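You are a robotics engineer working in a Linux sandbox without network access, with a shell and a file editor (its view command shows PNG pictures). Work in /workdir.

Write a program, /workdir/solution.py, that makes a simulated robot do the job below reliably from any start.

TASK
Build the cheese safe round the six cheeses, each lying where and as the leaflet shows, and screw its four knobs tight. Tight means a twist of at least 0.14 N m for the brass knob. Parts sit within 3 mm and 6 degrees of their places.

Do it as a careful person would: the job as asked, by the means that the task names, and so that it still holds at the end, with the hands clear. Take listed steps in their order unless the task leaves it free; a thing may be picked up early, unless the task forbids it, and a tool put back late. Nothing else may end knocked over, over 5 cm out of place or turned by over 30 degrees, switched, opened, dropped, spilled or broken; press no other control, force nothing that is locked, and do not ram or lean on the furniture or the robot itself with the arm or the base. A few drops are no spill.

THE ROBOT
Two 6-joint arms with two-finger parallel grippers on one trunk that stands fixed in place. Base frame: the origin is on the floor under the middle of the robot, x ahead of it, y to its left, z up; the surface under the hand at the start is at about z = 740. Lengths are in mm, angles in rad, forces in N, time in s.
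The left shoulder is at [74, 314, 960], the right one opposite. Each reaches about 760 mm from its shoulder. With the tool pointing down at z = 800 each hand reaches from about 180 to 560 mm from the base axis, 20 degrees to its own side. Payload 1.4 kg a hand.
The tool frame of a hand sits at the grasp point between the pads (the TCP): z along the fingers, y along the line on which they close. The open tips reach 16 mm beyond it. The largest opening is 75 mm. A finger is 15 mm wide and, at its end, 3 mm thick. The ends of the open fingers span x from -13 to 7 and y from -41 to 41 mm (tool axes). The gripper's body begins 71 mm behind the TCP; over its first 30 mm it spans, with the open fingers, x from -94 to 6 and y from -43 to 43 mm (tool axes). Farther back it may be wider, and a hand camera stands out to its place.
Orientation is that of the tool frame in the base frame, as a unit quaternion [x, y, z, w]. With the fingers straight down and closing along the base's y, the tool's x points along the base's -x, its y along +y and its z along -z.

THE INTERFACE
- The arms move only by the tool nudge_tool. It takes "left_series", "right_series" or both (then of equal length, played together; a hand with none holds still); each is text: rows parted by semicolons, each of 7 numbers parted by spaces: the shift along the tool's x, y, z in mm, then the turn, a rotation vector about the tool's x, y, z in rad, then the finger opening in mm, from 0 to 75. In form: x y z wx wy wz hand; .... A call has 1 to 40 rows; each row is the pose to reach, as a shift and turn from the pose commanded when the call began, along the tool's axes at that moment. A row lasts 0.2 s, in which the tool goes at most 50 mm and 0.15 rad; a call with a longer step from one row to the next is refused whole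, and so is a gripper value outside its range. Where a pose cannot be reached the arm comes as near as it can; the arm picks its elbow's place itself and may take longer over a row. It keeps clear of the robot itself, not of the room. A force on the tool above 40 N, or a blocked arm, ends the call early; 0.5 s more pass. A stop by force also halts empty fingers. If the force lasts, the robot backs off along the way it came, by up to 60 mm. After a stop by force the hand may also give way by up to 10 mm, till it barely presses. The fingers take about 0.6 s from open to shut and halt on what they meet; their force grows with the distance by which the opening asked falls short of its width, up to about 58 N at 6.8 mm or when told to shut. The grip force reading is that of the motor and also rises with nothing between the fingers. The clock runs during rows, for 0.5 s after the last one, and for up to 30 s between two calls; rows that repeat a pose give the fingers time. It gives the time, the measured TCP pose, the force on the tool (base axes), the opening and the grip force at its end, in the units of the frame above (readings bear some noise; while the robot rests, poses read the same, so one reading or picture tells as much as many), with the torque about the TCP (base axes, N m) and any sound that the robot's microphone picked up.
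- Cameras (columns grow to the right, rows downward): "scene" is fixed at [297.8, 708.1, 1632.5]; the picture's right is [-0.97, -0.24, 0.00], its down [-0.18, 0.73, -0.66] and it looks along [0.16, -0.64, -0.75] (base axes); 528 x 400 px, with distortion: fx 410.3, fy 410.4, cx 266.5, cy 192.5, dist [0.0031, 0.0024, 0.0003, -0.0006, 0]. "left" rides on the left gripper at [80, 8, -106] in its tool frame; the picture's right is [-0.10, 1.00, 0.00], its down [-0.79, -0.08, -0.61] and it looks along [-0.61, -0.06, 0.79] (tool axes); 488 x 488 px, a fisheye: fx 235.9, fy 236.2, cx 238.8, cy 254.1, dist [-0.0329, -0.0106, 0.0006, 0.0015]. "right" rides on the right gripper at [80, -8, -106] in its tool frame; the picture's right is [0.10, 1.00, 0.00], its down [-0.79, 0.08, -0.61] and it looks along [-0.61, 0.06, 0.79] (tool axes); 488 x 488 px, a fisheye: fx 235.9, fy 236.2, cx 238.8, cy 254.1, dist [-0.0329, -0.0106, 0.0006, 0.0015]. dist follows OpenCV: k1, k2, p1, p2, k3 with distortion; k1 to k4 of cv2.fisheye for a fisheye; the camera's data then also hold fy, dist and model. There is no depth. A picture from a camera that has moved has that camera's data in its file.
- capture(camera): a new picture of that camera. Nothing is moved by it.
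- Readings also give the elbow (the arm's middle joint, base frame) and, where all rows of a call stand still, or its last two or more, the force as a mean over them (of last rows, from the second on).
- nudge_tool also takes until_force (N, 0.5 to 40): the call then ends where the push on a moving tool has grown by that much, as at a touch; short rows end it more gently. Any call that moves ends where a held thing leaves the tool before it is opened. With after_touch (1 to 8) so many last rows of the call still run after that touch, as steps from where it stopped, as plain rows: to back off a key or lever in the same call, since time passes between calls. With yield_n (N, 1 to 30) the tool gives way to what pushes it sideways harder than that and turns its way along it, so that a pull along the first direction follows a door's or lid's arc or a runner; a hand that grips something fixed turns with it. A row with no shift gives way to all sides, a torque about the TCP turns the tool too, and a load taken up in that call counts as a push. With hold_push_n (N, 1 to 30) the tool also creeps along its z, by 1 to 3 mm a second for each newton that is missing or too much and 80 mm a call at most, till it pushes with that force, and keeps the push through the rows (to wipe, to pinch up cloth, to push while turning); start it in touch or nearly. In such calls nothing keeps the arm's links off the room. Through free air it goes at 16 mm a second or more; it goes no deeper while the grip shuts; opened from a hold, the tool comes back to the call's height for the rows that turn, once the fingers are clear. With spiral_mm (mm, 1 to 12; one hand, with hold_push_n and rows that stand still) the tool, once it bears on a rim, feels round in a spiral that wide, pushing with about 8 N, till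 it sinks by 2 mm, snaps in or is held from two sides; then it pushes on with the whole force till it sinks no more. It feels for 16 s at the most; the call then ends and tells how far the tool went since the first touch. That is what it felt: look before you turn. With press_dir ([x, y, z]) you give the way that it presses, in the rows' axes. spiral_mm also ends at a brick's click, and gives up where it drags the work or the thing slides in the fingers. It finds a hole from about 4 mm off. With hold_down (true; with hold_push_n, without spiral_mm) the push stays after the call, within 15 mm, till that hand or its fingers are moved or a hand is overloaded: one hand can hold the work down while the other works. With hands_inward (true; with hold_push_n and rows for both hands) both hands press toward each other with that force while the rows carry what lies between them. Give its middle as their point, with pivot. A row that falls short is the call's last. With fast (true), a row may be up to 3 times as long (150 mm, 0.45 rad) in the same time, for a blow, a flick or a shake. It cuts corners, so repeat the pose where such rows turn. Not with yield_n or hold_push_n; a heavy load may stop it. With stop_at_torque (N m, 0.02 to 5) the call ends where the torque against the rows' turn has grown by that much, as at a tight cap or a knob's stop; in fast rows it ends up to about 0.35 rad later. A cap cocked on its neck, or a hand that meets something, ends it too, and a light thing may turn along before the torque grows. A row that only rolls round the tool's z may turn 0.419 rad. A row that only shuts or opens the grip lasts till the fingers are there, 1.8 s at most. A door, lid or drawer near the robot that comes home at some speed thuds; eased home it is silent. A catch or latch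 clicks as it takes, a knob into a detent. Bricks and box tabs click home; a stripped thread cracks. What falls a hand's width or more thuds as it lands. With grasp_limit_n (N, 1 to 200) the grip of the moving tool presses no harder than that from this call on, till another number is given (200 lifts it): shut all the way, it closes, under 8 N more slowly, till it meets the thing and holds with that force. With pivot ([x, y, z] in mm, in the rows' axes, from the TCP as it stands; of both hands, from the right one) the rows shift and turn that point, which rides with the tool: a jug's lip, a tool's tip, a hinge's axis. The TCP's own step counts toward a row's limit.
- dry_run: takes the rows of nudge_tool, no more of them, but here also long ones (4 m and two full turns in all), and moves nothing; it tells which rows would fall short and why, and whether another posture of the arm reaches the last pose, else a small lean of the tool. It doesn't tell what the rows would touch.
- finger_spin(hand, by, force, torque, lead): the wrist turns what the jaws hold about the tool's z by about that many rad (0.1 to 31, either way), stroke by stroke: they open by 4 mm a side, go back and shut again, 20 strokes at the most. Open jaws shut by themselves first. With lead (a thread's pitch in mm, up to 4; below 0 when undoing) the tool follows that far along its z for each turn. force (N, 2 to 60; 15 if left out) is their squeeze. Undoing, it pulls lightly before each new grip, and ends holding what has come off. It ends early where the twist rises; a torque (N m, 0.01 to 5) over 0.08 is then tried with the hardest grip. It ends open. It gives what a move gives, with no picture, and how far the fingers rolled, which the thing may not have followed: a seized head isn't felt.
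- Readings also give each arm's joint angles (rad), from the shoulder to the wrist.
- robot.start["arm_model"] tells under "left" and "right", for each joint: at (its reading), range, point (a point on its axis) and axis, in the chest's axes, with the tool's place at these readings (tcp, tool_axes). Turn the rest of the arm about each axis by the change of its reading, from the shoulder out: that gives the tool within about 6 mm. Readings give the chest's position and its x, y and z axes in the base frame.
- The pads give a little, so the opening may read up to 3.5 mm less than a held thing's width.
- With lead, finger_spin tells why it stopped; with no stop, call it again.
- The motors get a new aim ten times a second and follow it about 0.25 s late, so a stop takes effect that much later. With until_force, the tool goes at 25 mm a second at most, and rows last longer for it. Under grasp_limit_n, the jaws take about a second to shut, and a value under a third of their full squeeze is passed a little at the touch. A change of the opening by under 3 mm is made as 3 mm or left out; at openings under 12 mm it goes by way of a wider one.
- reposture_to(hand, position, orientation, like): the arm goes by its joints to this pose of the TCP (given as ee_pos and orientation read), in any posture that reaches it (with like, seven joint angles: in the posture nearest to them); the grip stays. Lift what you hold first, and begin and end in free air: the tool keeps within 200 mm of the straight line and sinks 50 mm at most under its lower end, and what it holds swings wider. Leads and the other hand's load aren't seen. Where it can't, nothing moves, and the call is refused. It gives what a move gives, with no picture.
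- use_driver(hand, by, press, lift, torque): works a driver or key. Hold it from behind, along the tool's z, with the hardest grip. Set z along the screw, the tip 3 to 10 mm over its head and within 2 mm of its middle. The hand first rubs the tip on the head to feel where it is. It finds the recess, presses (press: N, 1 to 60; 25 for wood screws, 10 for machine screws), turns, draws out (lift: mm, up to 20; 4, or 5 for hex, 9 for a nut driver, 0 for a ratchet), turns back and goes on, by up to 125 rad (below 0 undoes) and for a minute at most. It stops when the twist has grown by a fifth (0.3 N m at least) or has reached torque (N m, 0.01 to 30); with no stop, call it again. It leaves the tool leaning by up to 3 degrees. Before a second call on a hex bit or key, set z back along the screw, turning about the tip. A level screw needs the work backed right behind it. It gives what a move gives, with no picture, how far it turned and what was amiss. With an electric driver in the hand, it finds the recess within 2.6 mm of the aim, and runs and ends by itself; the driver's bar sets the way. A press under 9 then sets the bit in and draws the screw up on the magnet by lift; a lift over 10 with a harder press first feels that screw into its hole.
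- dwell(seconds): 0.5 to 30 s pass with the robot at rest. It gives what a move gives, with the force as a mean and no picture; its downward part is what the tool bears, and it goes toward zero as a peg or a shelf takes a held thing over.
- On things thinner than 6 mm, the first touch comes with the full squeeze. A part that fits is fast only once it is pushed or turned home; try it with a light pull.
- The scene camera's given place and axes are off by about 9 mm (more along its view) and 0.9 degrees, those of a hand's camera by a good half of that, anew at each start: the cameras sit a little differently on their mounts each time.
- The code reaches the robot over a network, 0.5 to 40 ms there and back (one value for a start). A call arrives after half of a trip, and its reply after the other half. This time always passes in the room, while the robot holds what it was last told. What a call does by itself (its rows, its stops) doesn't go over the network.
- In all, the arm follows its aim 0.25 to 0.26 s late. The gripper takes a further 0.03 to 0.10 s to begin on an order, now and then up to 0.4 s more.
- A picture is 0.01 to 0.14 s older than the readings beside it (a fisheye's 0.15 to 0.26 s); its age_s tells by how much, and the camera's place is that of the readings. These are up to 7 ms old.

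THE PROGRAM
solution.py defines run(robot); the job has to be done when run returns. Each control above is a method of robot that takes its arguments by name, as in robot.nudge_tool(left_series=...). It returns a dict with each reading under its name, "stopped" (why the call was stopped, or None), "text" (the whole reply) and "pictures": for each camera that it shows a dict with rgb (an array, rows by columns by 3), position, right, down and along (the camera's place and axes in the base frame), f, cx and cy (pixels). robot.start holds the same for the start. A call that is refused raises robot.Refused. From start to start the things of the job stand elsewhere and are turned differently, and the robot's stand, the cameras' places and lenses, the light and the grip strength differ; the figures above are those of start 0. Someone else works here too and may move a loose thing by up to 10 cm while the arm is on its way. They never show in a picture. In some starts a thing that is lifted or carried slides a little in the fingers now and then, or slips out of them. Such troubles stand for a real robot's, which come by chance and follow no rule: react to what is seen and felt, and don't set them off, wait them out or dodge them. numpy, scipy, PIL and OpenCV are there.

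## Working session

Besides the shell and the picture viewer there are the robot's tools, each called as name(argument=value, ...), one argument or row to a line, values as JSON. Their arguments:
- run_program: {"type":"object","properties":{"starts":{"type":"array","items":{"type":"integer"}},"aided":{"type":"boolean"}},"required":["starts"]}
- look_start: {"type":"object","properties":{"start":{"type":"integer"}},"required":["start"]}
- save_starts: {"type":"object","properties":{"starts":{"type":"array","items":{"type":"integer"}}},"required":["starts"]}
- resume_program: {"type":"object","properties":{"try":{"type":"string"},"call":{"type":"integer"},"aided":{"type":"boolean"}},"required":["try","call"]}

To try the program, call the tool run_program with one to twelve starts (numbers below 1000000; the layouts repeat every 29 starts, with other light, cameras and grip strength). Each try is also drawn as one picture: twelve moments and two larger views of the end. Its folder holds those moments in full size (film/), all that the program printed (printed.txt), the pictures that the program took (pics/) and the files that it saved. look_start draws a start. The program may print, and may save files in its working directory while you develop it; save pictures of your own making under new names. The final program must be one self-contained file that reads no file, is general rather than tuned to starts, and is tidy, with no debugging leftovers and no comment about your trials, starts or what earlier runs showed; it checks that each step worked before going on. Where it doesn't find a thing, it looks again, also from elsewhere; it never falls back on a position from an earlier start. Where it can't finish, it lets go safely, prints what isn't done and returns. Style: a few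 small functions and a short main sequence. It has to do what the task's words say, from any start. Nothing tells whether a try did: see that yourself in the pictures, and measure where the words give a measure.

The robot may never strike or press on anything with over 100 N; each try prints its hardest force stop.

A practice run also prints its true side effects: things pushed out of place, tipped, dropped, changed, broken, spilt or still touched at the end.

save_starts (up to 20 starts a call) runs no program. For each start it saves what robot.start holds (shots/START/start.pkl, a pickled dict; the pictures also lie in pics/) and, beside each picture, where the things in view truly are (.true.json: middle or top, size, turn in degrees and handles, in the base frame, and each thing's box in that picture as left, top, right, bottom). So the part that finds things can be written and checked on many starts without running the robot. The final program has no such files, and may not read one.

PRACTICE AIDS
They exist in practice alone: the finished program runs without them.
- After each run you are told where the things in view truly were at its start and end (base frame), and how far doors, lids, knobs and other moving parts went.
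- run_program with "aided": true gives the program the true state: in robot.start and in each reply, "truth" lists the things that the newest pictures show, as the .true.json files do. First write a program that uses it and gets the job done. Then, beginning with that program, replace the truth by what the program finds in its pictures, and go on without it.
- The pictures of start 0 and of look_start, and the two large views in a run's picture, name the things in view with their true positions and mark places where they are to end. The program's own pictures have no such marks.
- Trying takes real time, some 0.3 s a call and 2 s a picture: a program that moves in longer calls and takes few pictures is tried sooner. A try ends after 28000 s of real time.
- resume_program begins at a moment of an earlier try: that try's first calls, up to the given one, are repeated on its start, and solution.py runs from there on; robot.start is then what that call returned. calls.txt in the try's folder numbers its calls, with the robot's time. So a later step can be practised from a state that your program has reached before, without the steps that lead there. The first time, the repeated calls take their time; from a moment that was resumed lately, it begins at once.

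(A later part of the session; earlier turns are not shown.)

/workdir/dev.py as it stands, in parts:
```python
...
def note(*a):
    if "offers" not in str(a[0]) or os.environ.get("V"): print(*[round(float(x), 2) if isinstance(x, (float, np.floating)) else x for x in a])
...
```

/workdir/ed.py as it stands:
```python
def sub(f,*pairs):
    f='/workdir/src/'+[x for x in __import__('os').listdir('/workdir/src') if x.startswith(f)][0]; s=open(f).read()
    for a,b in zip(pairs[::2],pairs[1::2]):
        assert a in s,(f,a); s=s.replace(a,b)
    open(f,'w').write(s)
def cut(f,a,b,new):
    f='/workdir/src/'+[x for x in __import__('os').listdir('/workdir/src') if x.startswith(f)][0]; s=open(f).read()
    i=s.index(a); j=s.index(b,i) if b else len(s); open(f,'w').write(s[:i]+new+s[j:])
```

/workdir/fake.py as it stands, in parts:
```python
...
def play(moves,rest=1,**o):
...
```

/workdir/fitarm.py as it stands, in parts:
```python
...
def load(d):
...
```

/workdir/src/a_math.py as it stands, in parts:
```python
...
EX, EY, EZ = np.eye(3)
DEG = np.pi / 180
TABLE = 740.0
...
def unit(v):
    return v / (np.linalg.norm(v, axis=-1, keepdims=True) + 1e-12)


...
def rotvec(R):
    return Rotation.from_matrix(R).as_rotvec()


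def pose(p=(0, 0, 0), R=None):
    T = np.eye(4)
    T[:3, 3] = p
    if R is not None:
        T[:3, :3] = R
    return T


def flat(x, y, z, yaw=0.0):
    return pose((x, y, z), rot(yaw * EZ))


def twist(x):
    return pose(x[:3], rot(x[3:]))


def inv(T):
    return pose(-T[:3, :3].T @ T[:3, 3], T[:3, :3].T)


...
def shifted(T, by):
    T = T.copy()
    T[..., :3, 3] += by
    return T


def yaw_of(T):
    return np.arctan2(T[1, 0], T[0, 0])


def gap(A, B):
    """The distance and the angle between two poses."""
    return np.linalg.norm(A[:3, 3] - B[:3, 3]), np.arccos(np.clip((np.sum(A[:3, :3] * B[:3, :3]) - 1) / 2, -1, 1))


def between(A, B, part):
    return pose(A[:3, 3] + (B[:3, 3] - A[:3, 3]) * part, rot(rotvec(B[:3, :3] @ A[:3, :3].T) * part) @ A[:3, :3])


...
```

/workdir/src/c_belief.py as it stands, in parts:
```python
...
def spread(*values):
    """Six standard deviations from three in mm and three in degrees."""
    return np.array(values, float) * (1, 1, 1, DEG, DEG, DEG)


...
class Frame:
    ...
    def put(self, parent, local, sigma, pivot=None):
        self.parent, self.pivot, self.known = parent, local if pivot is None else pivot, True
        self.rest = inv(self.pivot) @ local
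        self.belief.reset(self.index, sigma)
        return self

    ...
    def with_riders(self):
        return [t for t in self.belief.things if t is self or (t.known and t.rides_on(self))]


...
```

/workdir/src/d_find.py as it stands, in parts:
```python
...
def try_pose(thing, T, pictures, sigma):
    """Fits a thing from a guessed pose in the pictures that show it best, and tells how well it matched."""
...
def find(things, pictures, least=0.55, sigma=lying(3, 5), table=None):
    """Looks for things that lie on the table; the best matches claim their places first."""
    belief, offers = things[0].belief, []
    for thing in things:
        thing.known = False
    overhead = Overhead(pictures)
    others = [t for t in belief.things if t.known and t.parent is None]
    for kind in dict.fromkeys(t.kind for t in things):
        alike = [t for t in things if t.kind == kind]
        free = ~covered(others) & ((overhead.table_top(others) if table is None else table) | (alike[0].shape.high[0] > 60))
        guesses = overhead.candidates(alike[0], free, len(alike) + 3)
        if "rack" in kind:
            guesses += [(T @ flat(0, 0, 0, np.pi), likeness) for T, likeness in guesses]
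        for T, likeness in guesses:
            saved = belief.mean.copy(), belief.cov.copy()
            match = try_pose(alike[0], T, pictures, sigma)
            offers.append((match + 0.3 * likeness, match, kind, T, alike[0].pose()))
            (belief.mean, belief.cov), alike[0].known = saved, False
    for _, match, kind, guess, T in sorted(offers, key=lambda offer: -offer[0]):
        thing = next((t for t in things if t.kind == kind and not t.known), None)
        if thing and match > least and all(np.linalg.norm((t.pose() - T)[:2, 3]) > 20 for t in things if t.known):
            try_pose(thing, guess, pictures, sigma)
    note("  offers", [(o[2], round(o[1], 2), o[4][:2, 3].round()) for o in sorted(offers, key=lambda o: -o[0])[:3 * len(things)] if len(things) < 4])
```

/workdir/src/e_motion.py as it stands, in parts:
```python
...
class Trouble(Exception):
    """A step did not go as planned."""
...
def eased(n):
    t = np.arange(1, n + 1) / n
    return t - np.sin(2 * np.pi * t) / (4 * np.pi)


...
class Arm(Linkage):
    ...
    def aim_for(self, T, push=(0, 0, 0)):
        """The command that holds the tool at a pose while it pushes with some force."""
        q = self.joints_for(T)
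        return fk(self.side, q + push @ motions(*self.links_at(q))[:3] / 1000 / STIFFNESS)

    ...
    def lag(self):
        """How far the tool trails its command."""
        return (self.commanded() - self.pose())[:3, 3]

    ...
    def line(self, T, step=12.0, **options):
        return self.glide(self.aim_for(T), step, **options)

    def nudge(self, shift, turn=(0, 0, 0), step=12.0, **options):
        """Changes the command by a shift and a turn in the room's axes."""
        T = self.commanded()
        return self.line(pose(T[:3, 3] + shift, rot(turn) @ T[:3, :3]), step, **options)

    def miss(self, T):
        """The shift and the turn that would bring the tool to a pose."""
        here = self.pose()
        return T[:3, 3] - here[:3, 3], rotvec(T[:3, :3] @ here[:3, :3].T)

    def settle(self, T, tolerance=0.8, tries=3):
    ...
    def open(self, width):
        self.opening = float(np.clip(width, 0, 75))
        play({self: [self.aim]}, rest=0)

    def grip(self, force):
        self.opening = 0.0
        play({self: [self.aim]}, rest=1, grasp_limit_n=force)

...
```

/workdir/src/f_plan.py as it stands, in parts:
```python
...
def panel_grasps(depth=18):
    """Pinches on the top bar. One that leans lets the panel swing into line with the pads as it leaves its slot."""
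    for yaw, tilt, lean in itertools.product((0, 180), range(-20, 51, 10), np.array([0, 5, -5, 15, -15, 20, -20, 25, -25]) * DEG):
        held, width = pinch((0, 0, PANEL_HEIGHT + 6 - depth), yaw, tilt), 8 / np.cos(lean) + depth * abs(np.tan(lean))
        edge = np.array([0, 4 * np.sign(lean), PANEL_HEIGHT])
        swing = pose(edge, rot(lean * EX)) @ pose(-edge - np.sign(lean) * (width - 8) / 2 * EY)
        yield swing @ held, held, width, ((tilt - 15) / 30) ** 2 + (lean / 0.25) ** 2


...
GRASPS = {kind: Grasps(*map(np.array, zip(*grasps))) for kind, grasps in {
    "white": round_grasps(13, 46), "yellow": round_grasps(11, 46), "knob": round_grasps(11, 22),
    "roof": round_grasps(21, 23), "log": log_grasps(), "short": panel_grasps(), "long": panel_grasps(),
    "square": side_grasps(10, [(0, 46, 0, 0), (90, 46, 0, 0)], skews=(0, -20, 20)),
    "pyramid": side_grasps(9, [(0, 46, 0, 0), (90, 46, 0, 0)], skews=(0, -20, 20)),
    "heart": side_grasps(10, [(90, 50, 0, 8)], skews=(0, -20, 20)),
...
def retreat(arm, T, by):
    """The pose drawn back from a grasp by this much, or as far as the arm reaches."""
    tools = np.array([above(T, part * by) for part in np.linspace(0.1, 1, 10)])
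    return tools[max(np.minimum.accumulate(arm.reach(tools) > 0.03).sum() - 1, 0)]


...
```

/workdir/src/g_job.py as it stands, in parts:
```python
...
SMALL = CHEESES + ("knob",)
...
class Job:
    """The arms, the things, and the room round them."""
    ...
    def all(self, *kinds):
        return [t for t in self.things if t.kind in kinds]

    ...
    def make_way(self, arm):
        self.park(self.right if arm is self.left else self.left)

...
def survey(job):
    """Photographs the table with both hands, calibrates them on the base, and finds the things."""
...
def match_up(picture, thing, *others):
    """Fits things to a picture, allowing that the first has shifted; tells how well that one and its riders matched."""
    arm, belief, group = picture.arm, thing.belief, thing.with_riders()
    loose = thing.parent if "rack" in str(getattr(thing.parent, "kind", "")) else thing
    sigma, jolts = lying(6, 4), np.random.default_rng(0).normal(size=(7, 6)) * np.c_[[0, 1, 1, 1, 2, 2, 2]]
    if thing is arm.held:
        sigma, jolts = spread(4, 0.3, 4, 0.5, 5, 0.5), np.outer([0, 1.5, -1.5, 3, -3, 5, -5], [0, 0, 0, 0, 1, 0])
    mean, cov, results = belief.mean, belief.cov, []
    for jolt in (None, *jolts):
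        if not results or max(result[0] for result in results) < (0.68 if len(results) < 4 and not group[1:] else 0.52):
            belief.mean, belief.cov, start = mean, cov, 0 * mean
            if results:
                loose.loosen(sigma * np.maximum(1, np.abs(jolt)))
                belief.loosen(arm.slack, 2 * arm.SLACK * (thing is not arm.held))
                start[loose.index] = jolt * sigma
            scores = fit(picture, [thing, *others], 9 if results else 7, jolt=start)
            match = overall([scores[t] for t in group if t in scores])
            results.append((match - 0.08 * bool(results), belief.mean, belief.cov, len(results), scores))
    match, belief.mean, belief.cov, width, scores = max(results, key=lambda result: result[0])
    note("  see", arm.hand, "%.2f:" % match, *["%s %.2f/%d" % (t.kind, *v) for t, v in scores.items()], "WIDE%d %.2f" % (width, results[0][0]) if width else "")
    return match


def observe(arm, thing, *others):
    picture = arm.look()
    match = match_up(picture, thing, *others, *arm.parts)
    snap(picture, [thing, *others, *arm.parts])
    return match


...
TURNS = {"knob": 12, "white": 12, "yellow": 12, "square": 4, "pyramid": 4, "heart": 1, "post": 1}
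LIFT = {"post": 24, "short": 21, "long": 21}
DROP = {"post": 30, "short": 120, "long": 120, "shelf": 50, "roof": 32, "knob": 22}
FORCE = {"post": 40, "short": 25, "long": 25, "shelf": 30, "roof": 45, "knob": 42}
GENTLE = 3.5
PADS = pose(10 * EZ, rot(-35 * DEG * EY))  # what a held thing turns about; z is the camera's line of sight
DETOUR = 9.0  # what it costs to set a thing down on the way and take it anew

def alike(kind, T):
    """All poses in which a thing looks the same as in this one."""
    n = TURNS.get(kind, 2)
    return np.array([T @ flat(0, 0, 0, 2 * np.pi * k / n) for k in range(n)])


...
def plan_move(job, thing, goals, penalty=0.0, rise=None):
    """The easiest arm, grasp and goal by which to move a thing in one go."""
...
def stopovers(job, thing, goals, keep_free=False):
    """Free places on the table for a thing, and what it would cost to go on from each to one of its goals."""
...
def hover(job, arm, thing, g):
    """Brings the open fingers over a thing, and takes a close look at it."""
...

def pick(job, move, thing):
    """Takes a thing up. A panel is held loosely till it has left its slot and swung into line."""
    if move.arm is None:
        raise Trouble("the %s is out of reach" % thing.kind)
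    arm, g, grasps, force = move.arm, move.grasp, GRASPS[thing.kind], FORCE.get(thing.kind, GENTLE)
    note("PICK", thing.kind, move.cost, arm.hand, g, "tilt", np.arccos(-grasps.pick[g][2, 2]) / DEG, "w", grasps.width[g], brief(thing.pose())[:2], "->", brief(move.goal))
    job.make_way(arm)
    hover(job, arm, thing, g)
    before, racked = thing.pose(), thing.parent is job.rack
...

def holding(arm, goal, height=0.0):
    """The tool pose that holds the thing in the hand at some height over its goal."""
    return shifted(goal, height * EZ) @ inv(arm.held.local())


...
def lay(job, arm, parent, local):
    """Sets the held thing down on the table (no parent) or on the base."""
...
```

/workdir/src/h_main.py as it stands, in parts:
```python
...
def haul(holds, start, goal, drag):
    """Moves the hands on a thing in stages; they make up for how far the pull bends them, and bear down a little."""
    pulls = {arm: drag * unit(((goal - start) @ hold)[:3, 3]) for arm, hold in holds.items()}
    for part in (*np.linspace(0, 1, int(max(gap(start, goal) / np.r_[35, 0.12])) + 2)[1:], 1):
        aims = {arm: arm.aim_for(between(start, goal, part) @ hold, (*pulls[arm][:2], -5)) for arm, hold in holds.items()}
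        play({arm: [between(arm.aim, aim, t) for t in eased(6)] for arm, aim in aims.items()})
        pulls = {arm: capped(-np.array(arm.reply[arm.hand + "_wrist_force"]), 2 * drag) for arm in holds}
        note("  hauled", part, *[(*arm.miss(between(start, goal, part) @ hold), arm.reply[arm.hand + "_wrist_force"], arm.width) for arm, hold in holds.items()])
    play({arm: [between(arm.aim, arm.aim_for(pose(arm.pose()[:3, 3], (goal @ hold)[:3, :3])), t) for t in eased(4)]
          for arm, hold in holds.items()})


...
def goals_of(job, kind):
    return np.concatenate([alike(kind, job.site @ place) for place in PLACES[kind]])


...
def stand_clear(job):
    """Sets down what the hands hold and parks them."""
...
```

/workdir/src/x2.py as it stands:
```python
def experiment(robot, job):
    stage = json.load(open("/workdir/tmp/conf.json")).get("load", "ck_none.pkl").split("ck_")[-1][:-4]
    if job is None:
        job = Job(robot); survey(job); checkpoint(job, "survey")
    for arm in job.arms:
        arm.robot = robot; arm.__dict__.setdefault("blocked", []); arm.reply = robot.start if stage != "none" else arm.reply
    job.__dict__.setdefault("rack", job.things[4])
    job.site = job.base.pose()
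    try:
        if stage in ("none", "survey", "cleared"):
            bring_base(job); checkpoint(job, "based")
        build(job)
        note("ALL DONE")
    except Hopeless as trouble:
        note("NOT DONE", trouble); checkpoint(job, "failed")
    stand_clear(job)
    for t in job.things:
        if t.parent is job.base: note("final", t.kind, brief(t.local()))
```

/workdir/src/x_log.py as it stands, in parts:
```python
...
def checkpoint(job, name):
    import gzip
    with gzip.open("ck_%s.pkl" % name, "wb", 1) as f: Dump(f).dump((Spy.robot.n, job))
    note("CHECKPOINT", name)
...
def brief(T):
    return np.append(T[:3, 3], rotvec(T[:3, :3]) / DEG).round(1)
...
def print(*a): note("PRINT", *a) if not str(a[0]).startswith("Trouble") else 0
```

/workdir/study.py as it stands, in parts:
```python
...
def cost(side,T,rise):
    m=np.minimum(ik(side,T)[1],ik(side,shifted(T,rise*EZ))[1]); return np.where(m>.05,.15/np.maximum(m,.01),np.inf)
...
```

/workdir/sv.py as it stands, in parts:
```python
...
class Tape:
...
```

```bash
cd /workdir && cat ed.py go.sh rep.sh build.sh z.py && cat fake.py && cat sv.py && cat dev.py
```

```text
def sub(f,*pairs):
    f='/workdir/src/'+[x for x in __import__('os').listdir('/workdir/src') if x.startswith(f)][0]; s=open(f).read()
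    for a,b in zip(pairs[::2],pairs[1::2]):
        assert a in s,(f,a); s=s.replace(a,b)
    open(f,'w').write(s)
def cut(f,a,b,new):
    f='/workdir/src/'+[x for x in __import__('os').listdir('/workdir/src') if x.startswith(f)][0]; s=open(f).read()
    i=s.index(a); j=s.index(b,i) if b else len(s); open(f,'w').write(s[:i]+new+s[j:])
#!/bin/bash
# usage: go.sh experiment [run checkpoint [start]]
cd /workdir; ./build.sh $1 >/dev/null
if [ -n "$2" ]; then d=$(ls -d runs/$(printf %03d $2)_start${4:-*}); echo "{\"load\": \"/workdir/$d/ck_$3.pkl\"}" > tmp/conf.json; echo $d $(grep "CHECKPOINT $3\$" $d/notes.txt); else echo '{}' > tmp/conf.json; fi
#!/bin/bash
# usage: rep.sh run  -> short report of each start
for d in /workdir/runs/$(printf %03d $1)_start${2:-*}; do echo "== $(basename $d): picks $(grep -c PICK $d/notes.txt) pecks $(grep -c '  try' $d/notes.txt) $(grep 'real time' $d/notes.txt | cut -c1-60)"; grep -E "TROUBLE|trouble|!!|DONE|MISSING \[.+\]|Traceback|Error|SEARCH|PRINT" $d/notes.txt | cut -c1-${W:-150} | head -${N:-14}; done
#!/bin/bash
# usage: build.sh [experiment file]
cd /workdir
if [ -n "$1" ]; then cat src/[a-h]_*.py src/x_log.py src/$1.py > solution.py; else cat src/[a-h]_*.py > solution.py; fi
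python -c "import ast;ast.parse(open('solution.py').read())"; wc -l solution.py
from sv import *
import dev
real=dev.try_pose; ims=[]
def tp(thing,T,pictures,sigma):
    m=real(thing,T,pictures,sigma)
    if thing.kind=='panel rack':
        print(brief(T),round(m,2),brief(thing.pose()))
    return m
dev.try_pose=tp
job=Job(Tape(36,13)); 
dev.note=lambda *a:0
P=[]
ov=dev.overview
def o2(arm):
    for p in ov(arm): P.append(p); yield p
dev.overview=o2
dev.survey(job)
job.rack.put(None,flat(610,180,TABLE,-67*DEG),lying(2,2))
for panel, y in zip(job.all("short") + job.all("long"), (-57, -19, 19, 57)): panel.put(job.rack, flat(0, y, 6), spread(3, 0.5, 0.5, 1, 0.2, 0.3))
for p in P:
    s=fit(p.recall(),job.rack.with_riders())
    if s: print([(t.kind,round(float(v[0]),2),int(v[1])) for t,v in s.items()])
    if job.rack in s and s[job.rack][1]>40: ims.append(crop(p,job.rack,job.rack.with_riders(),380))
montage(ims,4)
"""Offline dry run of the planning with perfect arms: python fake.py run start [checkpoint]"""
import dev,sys,time
from dev import *
G=vars(dev); LOG=[]
class R:
    class Refused(Exception): pass
def play(moves,rest=1,**o):
    for arm,aims in moves.items():
        last=arm.aim
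        for T in aims:
            d,a=gap(last,T); last=T
            assert d<=(150 if o.get('fast') else 50) and a<=(.45 if o.get('fast') else .15),(d,a)
            if leeway(ik(arm.side,T))<-.01 or gap(fk(arm.side,ik(arm.side,T)),T)[0]>1: raise Trouble('FAKE out of reach %.2f'%leeway(ik(arm.side,T)))
        G['simt']+=.2*(len(aims)+rest)+.5
        arm.aim=aims[-1]; w=arm.opening or getattr(arm,'want',21)
        arm.set_reading(ik(arm.side,arm.aim),w); arm.reply={arm.hand+'_moment':[0,0,.3],arm.hand+'_grip_force':0,arm.hand+'_wrist_force':[0,0,0]}
    if 'stop_at_torque' in o: G['simt']+=100; return True
    return False
def observe(arm,thing,*o): return .8
real_reach=dev.hover
def hover(job,arm,thing,g):
    real_reach(job,arm,thing,g); arm.want=8 if thing.kind in PANELS and GRASPS[thing.kind].width[g]<13 else GRASPS[thing.kind].width[g]
real_screw=dev.screw
def screw(job,knob):
    for a in job.arms: a.want=21
    real_screw(job,knob)
def note(*a):
    if str(a[0]).split()[0] in('PICK','TROUBLE','trouble','site','PULL','RACK','SCREW','NOT','SEARCH'): LOG.append(' '.join(str(round(float(x),1) if isinstance(x,(float,np.floating)) else x) for x in a))
G.update(STIFFNESS=1e9,check_hold=lambda *a:.8,play=play,observe=observe,hover=hover,screw=screw,note=note,checkpoint=lambda *a:0,print=lambda *a:0,simt=0,search=lambda job:0)
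def dry(run,s,name='survey'):
    job=ck(run,name,s); LOG.clear(); G['simt']=0; t=time.time()
    job.__dict__.setdefault("rack", job.things[4])
    for a in job.arms: a.robot=R; a.__dict__.setdefault('blocked',[])
    for th in job.missing(): print('missing',th.kind); job.things.remove(th)
    try:
        if name=='survey': dev.bring_base(job)
        dev.build(job); dev.stand_clear(job); res='ok'
    except Hopeless as e: res='FAILED %s'%e
    picks=[l.split() for l in LOG if l.startswith('PICK')]
    print(s,res,'picks',len(picks),'sim %d cpu %d'%(G['simt'],time.time()-t),[l for l in LOG if l.startswith(('site','PULL'))],[l[5:] for l in LOG if l.startswith(('RACK','SCREW'))],sorted({l for l in LOG if l.lower().startswith('trouble')}),flush=True)
    return job
if __name__=='__main__':
    for s in sys.argv[2].split(','):
        dry(int(sys.argv[1]),int(s))
        if len(sys.argv)>3: print('\n'.join(LOG))
"""Offline survey from a run's logged calls: python sv.py run starts"""
from dev import *
import study2
class Tape:
    class Refused(Exception): pass
    def __init__(s,run,st):
        s.start=start(st%29) if st<29 else None
        s.L=log(run,st); s.P={r['n']:f for r,last,f in study2.pictures(run,st)}; s.k=0; s.n=0
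    def nudge_tool(s,**kw):
        r=s.L[s.k]; s.k+=1; s.n=s.k; assert r['call']=='nudge_tool'; return r
    def capture(s,camera):
        r=s.L[s.k]; s.k+=1; s.n=s.k; return {'pictures':{camera:study2.load(s.P[r['n']])}}
def pictures(run,st):
    job=Job(Tape(run,st)); sweep(job.left, parking(job.left))
    right,left=list(overview(job.right)),list(overview(job.left)); return job,right,left
if __name__=='__main__':
    import dev
    for st in map(int,sys.argv[2].split(',')):
        job,right,left=pictures(int(sys.argv[1]),st)
        for own in (right,left):
            m=best_fit(own[0].recall(), own[0].arm.parts, 12, 0.8); a=own[0].arm
            print(st,a.hand,'fingers',round(m,2),job.belief.mean[a.camera.index]/spread(1,1,1,1,1,1))
import glob, pickle, json, os, sys, time
from tools import montage
for f in sorted(glob.glob('/workdir/src/[a-h]_*.py')): exec(compile(open(f).read(),f,'exec'))
np.set_printoptions(precision=2,suppress=True,linewidth=170)
def start(s): return pickle.load(open('/workdir/shots/%d/start.pkl'%s,'rb'))
def log(run,s='*'): return pickle.load(open(glob.glob('/workdir/runs/%03d_start%s/log.pkl'%(run,s))[0],'rb'))
def cam_pose(p): return pose(p["position"], np.column_stack([p["right"], p["down"], p["along"]]))
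def truth(s):
    T=[]
    for f in glob.glob('/workdir/shots/%d/pics/*.true.json'%(s%29)):
        for t in json.load(open(f))['things']:
            if not any(u['name']==t['name'] and np.linalg.norm(np.subtract(u['centre'],t['centre']))<3 for u in T): T.append(t)
    return T
def reading(r,h):
    T=fk(SIDE[h],np.delete(r[h+'_joint angles'],2)); T[:3,3]=r[h+'_ee_pos']; return T
def world(r):
    b=Belief(); arms={}
    for h in SIDE:
        T=reading(r,h); arms[h]=Linkage(b,SIDE[h],ik(SIDE[h],T),inv(T)@cam_pose(r['pictures'][h]))
    return b,arms
def take(arm,p,w=75.0):
    arm.set_reading(ik(arm.side,cam_pose(p)@inv(arm.mount)),w); return Picture(p,arm)
def overlay(pic,bodies,scale=3,box=None,found=True):
    im=(255*(pic.raw[...,::-1]/255.)**.75).astype(np.uint8)
    if box is None: box=(0,0,488,488)
    x0,y0,x1,y1=box
    im=cv2.resize(im[y0:y1,x0:x1],None,fx=scale,fy=scale,interpolation=cv2.INTER_CUBIC)
    for b,(i,s) in visible_edges(pic,bodies).items():
        uv,n,J=edge_geometry(pic,b,i); o,w=search_edges(pic,uv,n,s,np.full(len(i),.7))
        for p,ww in zip(uv,w):
            cv2.circle(im,tuple((((p-(x0,y0)+.5)*scale-.5)*16).astype(int)),16 if scale<5 else 24,(0,255,0) if ww>.5 else (0,0,255),-1,cv2.LINE_AA,4)
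    return im[::-1,::-1].copy()
def crop(pic,body,bodies=None,size=480):
    uv=pic.project(apply(inv(pic.arm.camera.pose())@body.pose(),body.shape.points)); c=(uv.min(0)+uv.max(0))/2; r=int(min(243,(uv.max(0)-uv.min(0)).max()/2+6))
    c=np.clip(c,r,488-r).astype(int)
    im=overlay(pic,bodies or [body],size/(2*r),(c[0]-r,c[1]-r,c[0]+r,c[1]+r)); return cv2.resize(im,(size,size))
KIND={'short gauze panel':'short','marble base':'base','wooden roof':'roof','round white cheese':'white','log cheese':'log','slatted shelf':'shelf','heart cheese':'heart','long gauze panel':'long','grooved post':'post','pyramid cheese':'pyramid','round yellow cheese':'yellow','square cheese':'square'}
def true_pose(t):
    k=KIND[t['name']]; return flat(*t['centre'][:2],t['foot_top_z'][0]+(TENON if k=='post' else 0),t['yaw']*DEG)
def from_truth(b,T):
    for t in T:
        k=KIND[t['name']]; b.things.append(Frame(b,k).put(None,true_pose(t),lying(.6,.5) if k not in('post','short','long') else spread(.6,.6,1.5,.5,.5,.5)))
    for k,ns in (('post rack',('post',)),('panel rack',('short','long'))):
        P=[t.pose() for t in b.things if t.kind in ns]
        if len(P)==4: b.things.append(Frame(b,k).put(None,flat(*np.mean(P,0)[:2,3],TABLE,yaw_of(P[0])),lying(1,.6)))
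def shots(L):
    last=L[0]
    for r in L:
        if 'left_width' in r: last=r
        for h,p in r.get('pictures',{}).items():
            if h in SIDE: yield h,p,last
def retake(arms,h,p,last):
    for o in SIDE:
        if o!=h: arms[o].set_reading(ik(SIDE[o],reading(last,o)),last[o+'_width'])
    return take(arms[h],p,last[h+'_width'])
def pixel_rays(pic,uv):
    d=(uv-pic.centre)/pic.focal; r=np.linalg.norm(d,axis=-1)+1e-9; t=r.copy()
    for _ in range(6): t=r/np.polyval([*pic.dist[::-1],1],t*t)
    return np.concatenate([d*(np.sin(t)/r)[...,None],np.cos(t)[...,None]],-1)
def paint_samples(pic):
    uv=np.stack(np.meshgrid(np.arange(0,488,2.),np.arange(0,340,2.)),-1); C=pic.arm.camera.pose()
    R=pixel_rays(pic,uv).reshape(-1,3)@C[:3,:3].T; d,p,u=cast_rays(pic,R); X=C[:3,3]+R*d[:,None]
    code=(p*3+np.where(u>.9,0,np.where(abs(u)<.35,1,2))).reshape(uv.shape[:2]).astype(np.uint8); k=np.ones((3,3),np.uint8)
    ok=((cv2.erode(code,k)==cv2.dilate(code,k))&pic.shows(uv)).ravel()&(d<600)&((p!=0)|((X[:,0]>330)&(X[:,0]<700)&(X[:,1]>-550)&(X[:,1]<450)))
    return code.ravel()[ok],tone(pic.rgb[:340:2,::2]).reshape(-1,3)[ok]
def log(run,s='*'):
    L=pickle.load(open(glob.glob('/workdir/runs/%03d_start%s/log.pkl'%(run,s))[0],'rb'))
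    for r in L:
        for p in r.get('pictures',{}).values():
            if p['rgb'].ndim<3: p['rgb']=cv2.imdecode(p['rgb'],1)
    return L
exec(compile(open('/workdir/src/x_log.py').read(),'x_log','exec'))
del print; sys.tracebacklimit=-4 if 0 else 8
def note(*a):
    if "offers" not in str(a[0]) or os.environ.get("V"): print(*[round(float(x), 2) if isinstance(x, (float, np.floating)) else x for x in a])
def rdir(run,s='*'): return glob.glob('/workdir/runs/%03d_start%s'%(run,s))[0]
def ck(run,name,s='*'): return restore(rdir(run,s)+'/ck_%s.pkl'%name)
def snaps(run,ns,s='*',cols=3,size=520,kinds=None,dots=True,half=None):
    ims=[]
    for n in ns:
        j,rows=pickle.load(open(rdir(run,s)+'/snaps/%04d.pkl'%n,'rb')); im=(255*(cv2.imdecode(j,1)/255.)**.7).astype(np.uint8)
        sel=[r[1] for r in rows if (r[0] in kinds if kinds else not r[0].startswith('finger'))] or [np.array([[0,0],[487,487.]])]
        uv=np.vstack(sel); c=(uv.min(0)+uv.max(0))/2; r=half or int(min(243,(uv.max(0)-uv.min(0)).max()/2+25)); c=np.clip(c,r,488-r).astype(int); k=size/(2*r)
        im=cv2.resize(im[c[1]-r:c[1]+r,c[0]-r:c[0]+r],(size,size),interpolation=cv2.INTER_CUBIC)
        for kind,uv,w in rows*dots:
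            for p,ww in zip(uv,w): cv2.circle(im,tuple((((p-c+r+.5)*k-.5)*16).astype(int)),18,(0,255,0) if ww>.5 else (0,0,255),-1,cv2.LINE_AA,4)
        ims.append(im[::-1,::-1].copy())
    montage(ims,cols,labels=ns)
def plan_view(job,k=.6):
    im=np.where(job.table[...,None],(90,60,40),(20,20,20)).astype(np.uint8); im=cv2.resize(im,None,fx=3*k,fy=3*k,interpolation=0)
    for t in sorted([t for t in job.things if t.known],key=lambda t:t.pose()[2,3]+t.shape.high[2]):
        P=cv2.convexHull(((apply(t.pose(),t.shape.cloud)[:,1::-1]-GRID[0,0,::-1])*k).astype(np.int32)); cv2.polylines(im,[P],True,(255,255,255),1)
    im=im[::-1,::-1].copy()
    for t in job.things:
        if t.known and t.kind in SMALL:
            p=(t.pose()[1::-1,3]-GRID[0,0,::-1])*k; cv2.putText(im,t.kind[:2],(int(im.shape[1]-p[0]-7),int(im.shape[0]-p[1]+3)),0,.35,(0,255,255),1)
    return im
```

```bash
cd /workdir && export OMP_NUM_THREADS=1 && cat > tmp/e1.py <<'EOF'
import sys; sys.path.insert(0,'/workdir')
from ed import *
# 1 rack second try
sub('d_','''            saved = belief.mean.copy(), belief.cov.copy()
            match = try_pose(alike[0], T, pictures, sigma)
            offers.append((match + 0.3 * likeness, match, kind, T, alike[0].pose()))
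            (belief.mean, belief.cov), alike[0].known = saved, False
''','''            for _ in range(1 + ("rack" in kind)):
                saved, guess = (belief.mean.copy(), belief.cov.copy()), flat(*T[:2, 3], TABLE, yaw_of(T))
                match, T = try_pose(alike[0], guess, pictures, sigma), alike[0].pose()
                offers.append((match + 0.3 * likeness, match, kind, guess, T))
                (belief.mean, belief.cov), alike[0].known = saved, False
''')
# 2 panels
sub('f_','np.array([0, 5, -5, 15, -15, 20, -20, 25, -25]) * DEG','np.array([0, 3, -3, 6, -6, 10, -10, 15, -15, 20, -20]) * DEG',
 '((tilt - 15) / 30) ** 2 + (lean / 0.25) ** 2','((tilt - 15) / 30) ** 2 + (lean / 0.13) ** 2')
cut('g_','def pick(job, move, thing):','def holding(','''def unslot(arm, width, swing):
    """Tips a racked panel into line with the pads: as far as its slot allows, and the rest once it is half out."""
    part = SLOT_PLAY / max(np.linalg.norm(swing), SLOT_PLAY)
    arm.opening = 6 + (1 - part) * (width - 8)
    arm.nudge(-part * swing, step=4, rest=4, grasp_limit_n=FORCE["long"])
    note("  pinched", arm.width, arm.reply[arm.hand + "_grip_force"], arm.lag())
    arm.nudge(9 * EZ, step=3)
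    note("  half out", arm.width, arm.reply[arm.hand + "_grip_force"], arm.lag())
    arm.opening = 0.0
    arm.nudge((part - 1) * swing, step=6, rest=2)


def pick(job, move, thing):
    """Takes a thing up, and looks how it lies in the hand."""
    if move.arm is None:
        raise Trouble("the %s is out of reach" % thing.kind)
    arm, g, grasps = move.arm, move.grasp, GRASPS[thing.kind]
    note("PICK", thing.kind, move.cost, arm.hand, g, "tilt", np.arccos(-grasps.pick[g][2, 2]) / DEG, "w", grasps.width[g], brief(thing.pose())[:2], "->", brief(move.goal))
    job.make_way(arm)
    hover(job, arm, thing, g)
    before, racked = thing.pose(), thing.parent is job.rack
    arm.line(before @ grasps.pick[g])
    arm.settle(before @ grasps.pick[g])
    off = inv(arm.pose()) @ before @ grasps.pick[g]
    note("  at grasp", brief(off), "lag", arm.lag())
    if racked:
        unslot(arm, grasps.width[g], (before @ grasps.pick[g] @ inv(grasps.held[g]) - before)[:3, 3] * (1, 1, 0))
    else:
        arm.grip(FORCE.get(thing.kind, GENTLE))
    note("  grip", arm.width, arm.reply[arm.hand + "_grip_force"], arm.lag())
    if not 0.6 * grasps.width[g] - 4 * racked - 2 < arm.width < grasps.width[g] + 6:
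        raise Trouble("the fingers missed the " + thing.kind)
    slip = twist(np.array([off[0, 3], 0, off[2, 3], 0, rotvec(off[:3, :3])[1], 0]))
    sigma = spread(1.2, 0.5, 0.25, 1, 1.5, 1) if thing.kind in SMALL else spread(1.5, 0.5, 1.5, 1, 2, 1)
    arm.held, low = thing.put(arm, slip @ inv(grasps.held[g]), sigma, PADS), arm.pose()
    arm.line(shifted(low, LIFT.get(thing.kind, 8) * EZ), 6)
    arm.line(retreat(arm, shifted(low, LIFT.get(thing.kind, 8) * EZ), 25))
    if racked and observe(arm, *job.rack.with_riders()) < 0.45:
        arm.line(shifted(low, -9 * EZ), 6)
        arm.held, arm.blocked = None, arm.blocked + [low]
        thing.put(job.rack, inv(job.rack.pose()) @ before, spread(3, 0.5, 0.5, 1, 0.2, 0.3))
        raise Trouble("the rack came up with the panel")
    observe(arm, thing)
    note("  in hand", job.belief.mean[thing.index] / spread(1, 1, 1, 1, 1, 1), "lag", arm.lag(), arm.width, arm.reply[arm.hand + "_grip_force"])
    return arm


''')
sub('g_','if not 0.6 * grasps.width[g] - 4 * racked - 2 < arm.width < grasps.width[g] + 6:','if not max(3, 0.7 * grasps.width[g] - 7) < arm.width < grasps.width[g] + 6:',
 'LIFT = {"post": 24, "short": 21, "long": 21}','LIFT = {"post": 24, "short": 15, "long": 15}',
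 '''    match, belief.mean, belief.cov, width, scores = max(results, key=lambda result: result[0])
''','''    match, belief.mean, belief.cov, width, scores = max(results, key=lambda result: result[0])
    if match < 0.3:
        belief.mean, belief.cov = mean, cov
''')
# 3 haul
cut('h_','    pulls = {arm: drag * unit(','        note("  hauled"','''    ways = {arm: unit(((goal - start) @ hold)[:3, 3] * (1, 1, 0)) for arm, hold in holds.items()}
    pulls = dict.fromkeys(holds, drag)
    for part in (*np.linspace(0, 1, int(max(gap(start, goal) / np.r_[35, 0.12])) + 2)[1:], 1, 1):
        tools = {arm: between(start, goal, part) @ hold for arm, hold in holds.items()}
        aims = {arm: arm.aim_for(T, pulls[arm] * ways[arm] - 5 * EZ) for arm, T in tools.items()}
        play({arm: [between(arm.aim, aim, t) for t in eased(6)] for arm, aim in aims.items()})
        pulls = {arm: np.clip(pulls[arm] + 0.25 * arm.miss(T)[0] @ ways[arm], 0, 3 * drag) for arm, T in tools.items()}
''')
sub('h_','note("  hauled", part, *[(*arm.miss(between(start, goal, part) @ hold), ','note("  hauled", part, *[(round(pulls[arm], 1), *arm.miss(between(start, goal, part) @ hold), ')
EOF
python tmp/e1.py && cat > src/x3.py <<'EOF'
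def experiment(robot, job):
    for arm in job.arms:
        arm.robot = robot; arm.reply = robot.start
    job.site = job.base.pose()
    conf = json.load(open("/workdir/tmp/conf2.json"))
    for thing, lean in zip(job.all("short") + job.all("long"), conf["leans"]):
        G = GRASPS[thing.kind]; keep = G.cost.copy()
        leans = np.array([gap(a, b)[1] for a, b in zip(G.pick, G.held)]) / DEG
        inward = np.sum((thing.pose() @ (G.pick - G.held))[:, :2, 2] * (thing.pose()[:2, 3] - (60, 300)), 1) > 0
        G.cost[:] += 100 * (np.abs(leans - lean) > 1) + 100 * ~inward
        move = plan_move(job, thing, *stopovers(job, thing, goals_of(job, thing.kind)), rise=30)
        G.cost[:] = keep
        real = globals()["unslot"]; R0 = []
        def spy(*a):
            R0.append(job.rack.pose()); real(*a)
        globals()["unslot"] = spy
        arm = pick(job, move, thing)
        globals()["unslot"] = real
        note("RACK MOVED", lean, brief(inv(R0[0]) @ job.rack.pose()))
        lay(job, arm, None, move.goal)
    stand_clear(job)
EOF
echo '{"leans":[15,20,20,15]}' > tmp/conf2.json; ./go.sh x3 36 survey 10; cat > z.py <<'EOF'
from sv import *
import dev
real=dev.try_pose
def tp(thing,T,pictures,sigma):
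    m=real(thing,T,pictures,sigma)
    if 'rack' in thing.kind and m>.45: print(thing.kind,brief(T)[[0,1,5]],round(m,2),brief(thing.pose())[[0,1,5]])
    return m
dev.try_pose=tp
job=Job(Tape(36,13)); dev.note=lambda *a:0
t=time.time(); dev.survey(job); print(time.time()-t)
EOF
python z.py | tail -32
```

```text
runs/036_start10 [ 27 51] CHECKPOINT survey
post rack [432. 233.  92.] 0.73 [434.3 234.   89.7]
post rack [434.3 234.   89.7] 0.73 [435.4 234.4  89.7]
post rack [432. 233. -88.] 0.68 [434.5 233.9 -90.3]
post rack [434.5 233.9 -90.3] 0.68 [435.5 234.2 -90.4]
post rack [434.3 234.   89.7] 0.73 [435.4 234.4  89.7]
panel rack [609. 182. 112.] 0.58 [615.  181.8 112.1]
panel rack [615.  181.8 112.1] 0.62 [618.3 181.7 112.3]
panel rack [603. 206. 108.] 0.61 [607.8 205.5 112.2]
panel rack [607.8 205.5 112.2] 0.61 [610.1 204.3 112.4]
panel rack [597. 227. 108.] 0.5 [598.4 226.3 111.6]
panel rack [598.4 226.3 111.6] 0.55 [601.7 219.2 112.1]
panel rack [609. 182. -68.] 0.71 [616.6 181.1 -67.9]
panel rack [616.6 181.1 -67.9] 0.76 [618.7 181.5 -67.8]
panel rack [603. 206. -72.] 0.58 [607.5 203.1 -68.1]
panel rack [607.5 203.1 -68.1] 0.6 [611.  199.9 -68. ]
panel rack [597. 227. -72.] 0.46 [600.  226.7 -68.1]
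panel rack [600.  226.7 -68.1] 0.47 [601.  225.3 -68.1]
panel rack [616.6 181.1 -67.9] 0.76 [618.7 181.5 -67.8]
34.834343910217285
```

resume_program(
  try="036_start10",
  call=27,
  aided=true,
)

```text
start 10: the program ran to its end; ended at 62 s after 4 calls; force stops 0; side effects: none; picture: runs/037_start10/film.png
truly, at the start (base frame, mm): marble base middle [678.0, -27.0, 752.0], turned 82.0 degrees; grooved post middle [441.0, 386.0, 820.0], turned 78.0 degrees; grooved post middle [430.0, 337.0, 820.0], turned 78.0 degrees; grooved post middle [420.0, 288.0, 820.0], turned 78.0 degrees; grooved post middle [410.0, 239.0, 820.0], turned 78.0 degrees; short gauze panel middle [516.0, 241.0, 800.0], turned -91.0 degrees; short gauze panel middle [554.0, 241.0, 800.0], turned -91.0 degrees; long gauze panel middle [592.0, 240.0, 800.0], turned -91.0 degrees; long gauze panel middle [630.0, 240.0, 800.0], turned -91.0 degrees; slatted shelf middle [370.0, -295.0, 768.0], turned -88.0 degrees; wooden roof middle [555.0, -361.0, 758.0], turned -96.0 degrees; round white cheese middle [721.0, 181.0, 757.0], turned -145.0 degrees; pyramid cheese middle [512.0, 48.0, 759.0], turned -173.0 degrees; round yellow cheese middle [479.0, -149.0, 753.0], turned -31.0 degrees; heart cheese middle [354.0, -39.0, 752.0], turned 140.0 degrees; log cheese middle [501.0, -74.0, 754.0], turned -68.0 degrees
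truly, at the end (base frame, mm): marble base middle [678.0, -27.0, 752.0], turned 82.0 degrees; grooved post middle [441.0, 386.0, 820.0], turned 78.0 degrees; grooved post middle [430.0, 337.0, 820.0], turned 78.0 degrees; grooved post middle [420.0, 288.0, 820.0], turned 78.0 degrees; grooved post middle [410.0, 239.0, 820.0], turned 78.0 degrees; short gauze panel middle [516.0, 241.0, 800.0], turned -91.0 degrees; short gauze panel middle [554.0, 241.0, 800.0], turned -91.0 degrees; long gauze panel middle [592.0, 240.0, 800.0], turned -91.0 degrees; long gauze panel middle [630.0, 240.0, 800.0], turned -91.0 degrees; slatted shelf middle [370.0, -295.0, 768.0], turned -88.0 degrees; wooden roof middle [555.0, -361.0, 758.0], turned -96.0 degrees; round white cheese middle [721.0, 181.0, 757.0], turned -145.0 degrees; pyramid cheese middle [512.0, 48.0, 759.0], turned -173.0 degrees; round yellow cheese middle [479.0, -149.0, 753.0], turned -31.0 degrees; heart cheese middle [354.0, -39.0, 752.0], turned 140.0 degrees; log cheese middle [501.0, -74.0, 754.0], turned -68.0 degrees
```

```bash
cd /workdir && tail -12 runs/037_start10/notes.txt | cut -c1-220
```

```text
  File "solution.py", line 1437, in pick
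    unslot(arm, grasps.width[g], (before @ grasps.pick[g] @ inv(grasps.held[g]) - before)[:3, 3] * (1, 1, 0))
    ~~~~~~^^^^^^^^^^^^^^^^^^^^^^^^^^^^^^^^^^^^^^^^^^^^^^^^^^^^^^^^^^^^^^^^^^^^^^^^^^^^^^^^^^^^^^^^^^^^^^^^^^^
  File "solution.py", line 2112, in spy
    R0.append(job.rack.pose()); real(*a)
                                ~~~~^^^^
  File "solution.py", line 1413, in unslot
    part = SLOT_PLAY / max(np.linalg.norm(swing), SLOT_PLAY)
           ^^^^^^^^^
NameError: name 'SLOT_PLAY' is not defined

[  31    62] real time 41.61 cpu 2.95 MB 289
```

```bash
cd /workdir && export OMP_NUM_THREADS=1 && python - <<'EOF'
from ed import *
sub('g_','GENTLE = 3.5\n','GENTLE = 3.5\nSLOT_PLAY = 11.0  # how far the top of a panel can sway in the rack\n')
sub('x3','''    for arm in job.arms:
        arm.robot = robot; arm.reply = robot.start
''','''    if job is None:
        job = Job(robot); survey(job); checkpoint(job, "survey")
    else:
        for arm in job.arms:
            arm.robot = robot; arm.reply = robot.start
''')
EOF
./go.sh x3
```

```text
(no output)
```

run_program(
  starts=[3,10,18],
  aided=true,
)

```text
start 3: the program ran to its end; ended at 102 s after 40 calls; force stops 0; side effects: safe panel is still touched; picture: runs/038_start3/film.png
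truly, at the start (base frame, mm): marble base middle [638.0, -130.0, 752.0], turned -96.0 degrees; grooved post middle [490.0, 291.0, 820.0], turned 93.0 degrees; grooved post middle [493.0, 241.0, 820.0], turned 93.0 degrees; grooved post middle [496.0, 191.0, 820.0], turned 93.0 degrees; grooved post middle [499.0, 141.0, 820.0], turned 93.0 degrees; short gauze panel middle [604.0, 169.0, 800.0], turned -106.0 degrees; short gauze panel middle [641.0, 158.0, 800.0], turned -106.0 degrees; long gauze panel middle [677.0, 148.0, 800.0], turned -106.0 degrees; long gauze panel middle [714.0, 138.0, 800.0], turned -106.0 degrees; slatted shelf middle [381.0, -524.0, 768.0], turned -94.0 degrees; wooden roof middle [558.0, -453.0, 758.0], turned -89.0 degrees; round white cheese middle [473.0, -145.0, 757.0], turned -133.0 degrees; pyramid cheese middle [415.0, -353.0, 759.0], turned -98.0 degrees; round yellow cheese middle [373.0, -46.0, 753.0], turned 14.0 degrees; heart cheese middle [344.0, -380.0, 752.0], turned 5.0 degrees; log cheese middle [341.0, 325.0, 754.0], turned -20.0 degrees
truly, at the end (base frame, mm): marble base middle [638.0, -130.0, 752.0], turned -96.0 degrees; grooved post middle [490.0, 291.0, 820.0], turned 93.0 degrees; grooved post middle [493.0, 241.0, 820.0], turned 93.0 degrees; grooved post middle [496.0, 191.0, 820.0], turned 93.0 degrees; grooved post middle [499.0, 141.0, 820.0], turned 93.0 degrees; short gauze panel middle [563.0, 179.0, 801.0], turned -107.0 degrees; short gauze panel middle [601.0, 167.0, 802.0], turned -107.0 degrees; long gauze panel middle [636.0, 156.0, 803.0], turned -107.0 degrees; long gauze panel middle [673.0, 145.0, 805.0], turned -107.0 degrees; slatted shelf middle [381.0, -524.0, 768.0], turned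 -94.0 degrees; wooden roof middle [558.0, -453.0, 758.0], turned -89.0 degrees; round white cheese middle [473.0, -145.0, 757.0], turned -133.0 degrees; pyramid cheese middle [415.0, -353.0, 759.0], turned -98.0 degrees; round yellow cheese middle [373.0, -46.0, 753.0], turned 14.0 degrees; heart cheese middle [344.0, -380.0, 752.0], turned 5.0 degrees; log cheese middle [341.0, 325.0, 754.0], turned -20.0 degrees

start 10: the program ran to its end; ended at 103 s after 39 calls; force stops 0; side effects: safe panel is still touched; picture: runs/038_start10/film.png
truly, at the start (base frame, mm): marble base middle [678.0, -27.0, 752.0], turned 82.0 degrees; grooved post middle [441.0, 386.0, 820.0], turned 78.0 degrees; grooved post middle [430.0, 337.0, 820.0], turned 78.0 degrees; grooved post middle [420.0, 288.0, 820.0], turned 78.0 degrees; grooved post middle [410.0, 239.0, 820.0], turned 78.0 degrees; short gauze panel middle [516.0, 241.0, 800.0], turned -91.0 degrees; short gauze panel middle [554.0, 241.0, 800.0], turned -91.0 degrees; long gauze panel middle [592.0, 240.0, 800.0], turned -91.0 degrees; long gauze panel middle [630.0, 240.0, 800.0], turned -91.0 degrees; slatted shelf middle [370.0, -295.0, 768.0], turned -88.0 degrees; wooden roof middle [555.0, -361.0, 758.0], turned -96.0 degrees; round white cheese middle [721.0, 181.0, 757.0], turned -145.0 degrees; pyramid cheese middle [512.0, 48.0, 759.0], turned -173.0 degrees; round yellow cheese middle [479.0, -149.0, 753.0], turned -31.0 degrees; heart cheese middle [354.0, -39.0, 752.0], turned 140.0 degrees; log cheese middle [501.0, -74.0, 754.0], turned -68.0 degrees
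truly, at the end (base frame, mm): marble base middle [678.0, -27.0, 752.0], turned 82.0 degrees; grooved post middle [441.0, 386.0, 820.0], turned 78.0 degrees; grooved post middle [430.0, 337.0, 820.0], turned 78.0 degrees; grooved post middle [420.0, 288.0, 820.0], turned 78.0 degrees; grooved post middle [410.0, 239.0, 820.0], turned 78.0 degrees; short gauze panel middle [477.0, 244.0, 801.0], turned -90.0 degrees; short gauze panel middle [515.0, 244.0, 803.0], turned -90.0 degrees; long gauze panel middle [553.0, 244.0, 805.0], turned -90.0 degrees; long gauze panel middle [591.0, 245.0, 807.0], turned -90.0 degrees; slatted shelf middle [370.0, -295.0, 768.0], turned -88.0 degrees; wooden roof middle [555.0, -361.0, 758.0], turned -96.0 degrees; round white cheese middle [721.0, 181.0, 757.0], turned -145.0 degrees; pyramid cheese middle [512.0, 48.0, 759.0], turned -173.0 degrees; round yellow cheese middle [479.0, -149.0, 753.0], turned -31.0 degrees; heart cheese middle [354.0, -39.0, 752.0], turned 140.0 degrees; log cheese middle [501.0, -74.0, 754.0], turned -68.0 degrees

start 18: the program ran to its end; ended at 96 s after 35 calls; force stops 0; side effects: safe panel is still touched; picture: runs/038_start18/film.png
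truly, at the start (base frame, mm): marble base middle [567.0, -95.0, 752.0], turned 167.0 degrees; grooved post middle [434.0, 371.0, 820.0], turned 120.0 degrees; grooved post middle [459.0, 328.0, 820.0], turned 120.0 degrees; grooved post middle [485.0, 285.0, 820.0], turned 120.0 degrees; grooved post middle [510.0, 241.0, 820.0], turned 120.0 degrees; short gauze panel middle [621.0, 233.0, 800.0], turned -92.0 degrees; short gauze panel middle [659.0, 232.0, 800.0], turned -92.0 degrees; long gauze panel middle [697.0, 230.0, 800.0], turned -92.0 degrees; long gauze panel middle [735.0, 229.0, 800.0], turned -92.0 degrees; slatted shelf middle [371.0, -440.0, 768.0], turned -83.0 degrees; wooden roof middle [578.0, -333.0, 758.0], turned 177.0 degrees; round white cheese middle [390.0, -102.0, 757.0], turned -95.0 degrees; pyramid cheese middle [556.0, 64.0, 759.0], turned 4.0 degrees; round yellow cheese middle [381.0, -307.0, 753.0], turned 8.0 degrees; heart cheese middle [408.0, 62.0, 752.0], turned -1.0 degrees; log cheese middle [372.0, 143.0, 754.0], turned -87.0 degrees
truly, at the end (base frame, mm): marble base middle [567.0, -95.0, 752.0], turned 167.0 degrees; grooved post middle [434.0, 371.0, 820.0], turned 120.0 degrees; grooved post middle [459.0, 328.0, 820.0], turned 120.0 degrees; grooved post middle [485.0, 285.0, 820.0], turned 120.0 degrees; grooved post middle [510.0, 241.0, 820.0], turned 120.0 degrees; short gauze panel middle [611.0, 233.0, 800.0], turned -92.0 degrees; short gauze panel middle [649.0, 231.0, 800.0], turned -92.0 degrees; long gauze panel middle [687.0, 230.0, 800.0], turned -92.0 degrees; long gauze panel middle [725.0, 228.0, 800.0], turned -92.0 degrees; slatted shelf middle [371.0, -440.0, 768.0], turned -83.0 degrees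; wooden roof middle [578.0, -333.0, 758.0], turned 177.0 degrees; round white cheese middle [390.0, -102.0, 757.0], turned -95.0 degrees; pyramid cheese middle [556.0, 64.0, 759.0], turned 4.0 degrees; round yellow cheese middle [381.0, -307.0, 753.0], turned 8.0 degrees; heart cheese middle [408.0, 62.0, 752.0], turned -1.0 degrees; log cheese middle [372.0, 143.0, 754.0], turned -87.0 degrees
```

```bash
cd /workdir; for s in 3 10 18; do echo == $s; grep -E "PICK|pinched|half|grip|RACK M|in hand|TROUB|Troub|Error|!!|MISS" runs/038_start$s/notes.txt | cut -c1-130 | head -28; done
```

```text
== 3
[  27    50] MISSING []
[  27    50] PICK short 14.55 left 139 tilt 24.81 w 13.11 [593.9 172.6] -> [447.  -4. 740.   0.   0.  90.]
[  34    92]   pinched 10.2 8.6 [-0.97  1.11  0.88]
[  35    94]   half out 10.2 8.7 [ 8.63 -1.3   6.45]
[  36    95]   grip 7.4 40.7 [11.36 -2.29  7.36]
    raise Trouble("the rack came up with the panel")
<run_path>.Trouble: the rack came up with the panel
== 10
[  27    51] MISSING []
[  27    51] PICK short 58.54 left 51 tilt 24.81 w 13.11 [510.9 240.9] -> [321. 101. 740.  -0.  -0. -90.]
[  33    92]   pinched 10.0 10.5 [ 0.25 -0.34  0.66]
[  34    94]   half out 9.9 10.3 [10.39 -1.24  7.04]
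[  35    96]   grip 7.4 42.7 [12.53 -1.78  6.53]
    raise Trouble("the rack came up with the panel")
<run_path>.Trouble: the rack came up with the panel
== 18
[  27    52] MISSING []
[  27    52] PICK short 15.3 left 51 tilt 24.81 w 13.11 [617.4 235.5] -> [510. 143. 740.   0.   0.  30.]
[  34    95] !! stopped in row 7 (left hand): the held thing left the tool; the commanded pose is now the measured one []
    raise Trouble(stopped)
<run_path>.Trouble: stopped in row 7 (left hand): the held thing left the tool; the commanded pose is now the measured one
```

```bash
cd /workdir && export OMP_NUM_THREADS=1 && python - <<'EOF'
from ed import *
sub('g_','SLOT_PLAY = 11.0  # how far the top of a panel can sway in the rack\n','')
cut('g_','def unslot(','def pick(','''def unslot(arm, width, swing):
    """Draws a panel half out of its slot with a slack grip, lest it jam there, and then tips it into line with the pads."""
    arm.grip(FORCE["long"], width - 2)
    note("  pinched", arm.width, arm.reply[arm.hand + "_grip_force"], arm.lag())
    arm.nudge(10 * EZ, step=3)
    note("  half out", arm.width, arm.reply[arm.hand + "_grip_force"], arm.lag())
    arm.opening = 0.0
    arm.nudge(-swing, rest=2)


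''')
sub('e_','''    def grip(self, force):
        self.opening = 0.0
''','''    def grip(self, force, width=0.0):
        self.opening = width
''')
EOF
./go.sh x3
```

```text
(no output)
```

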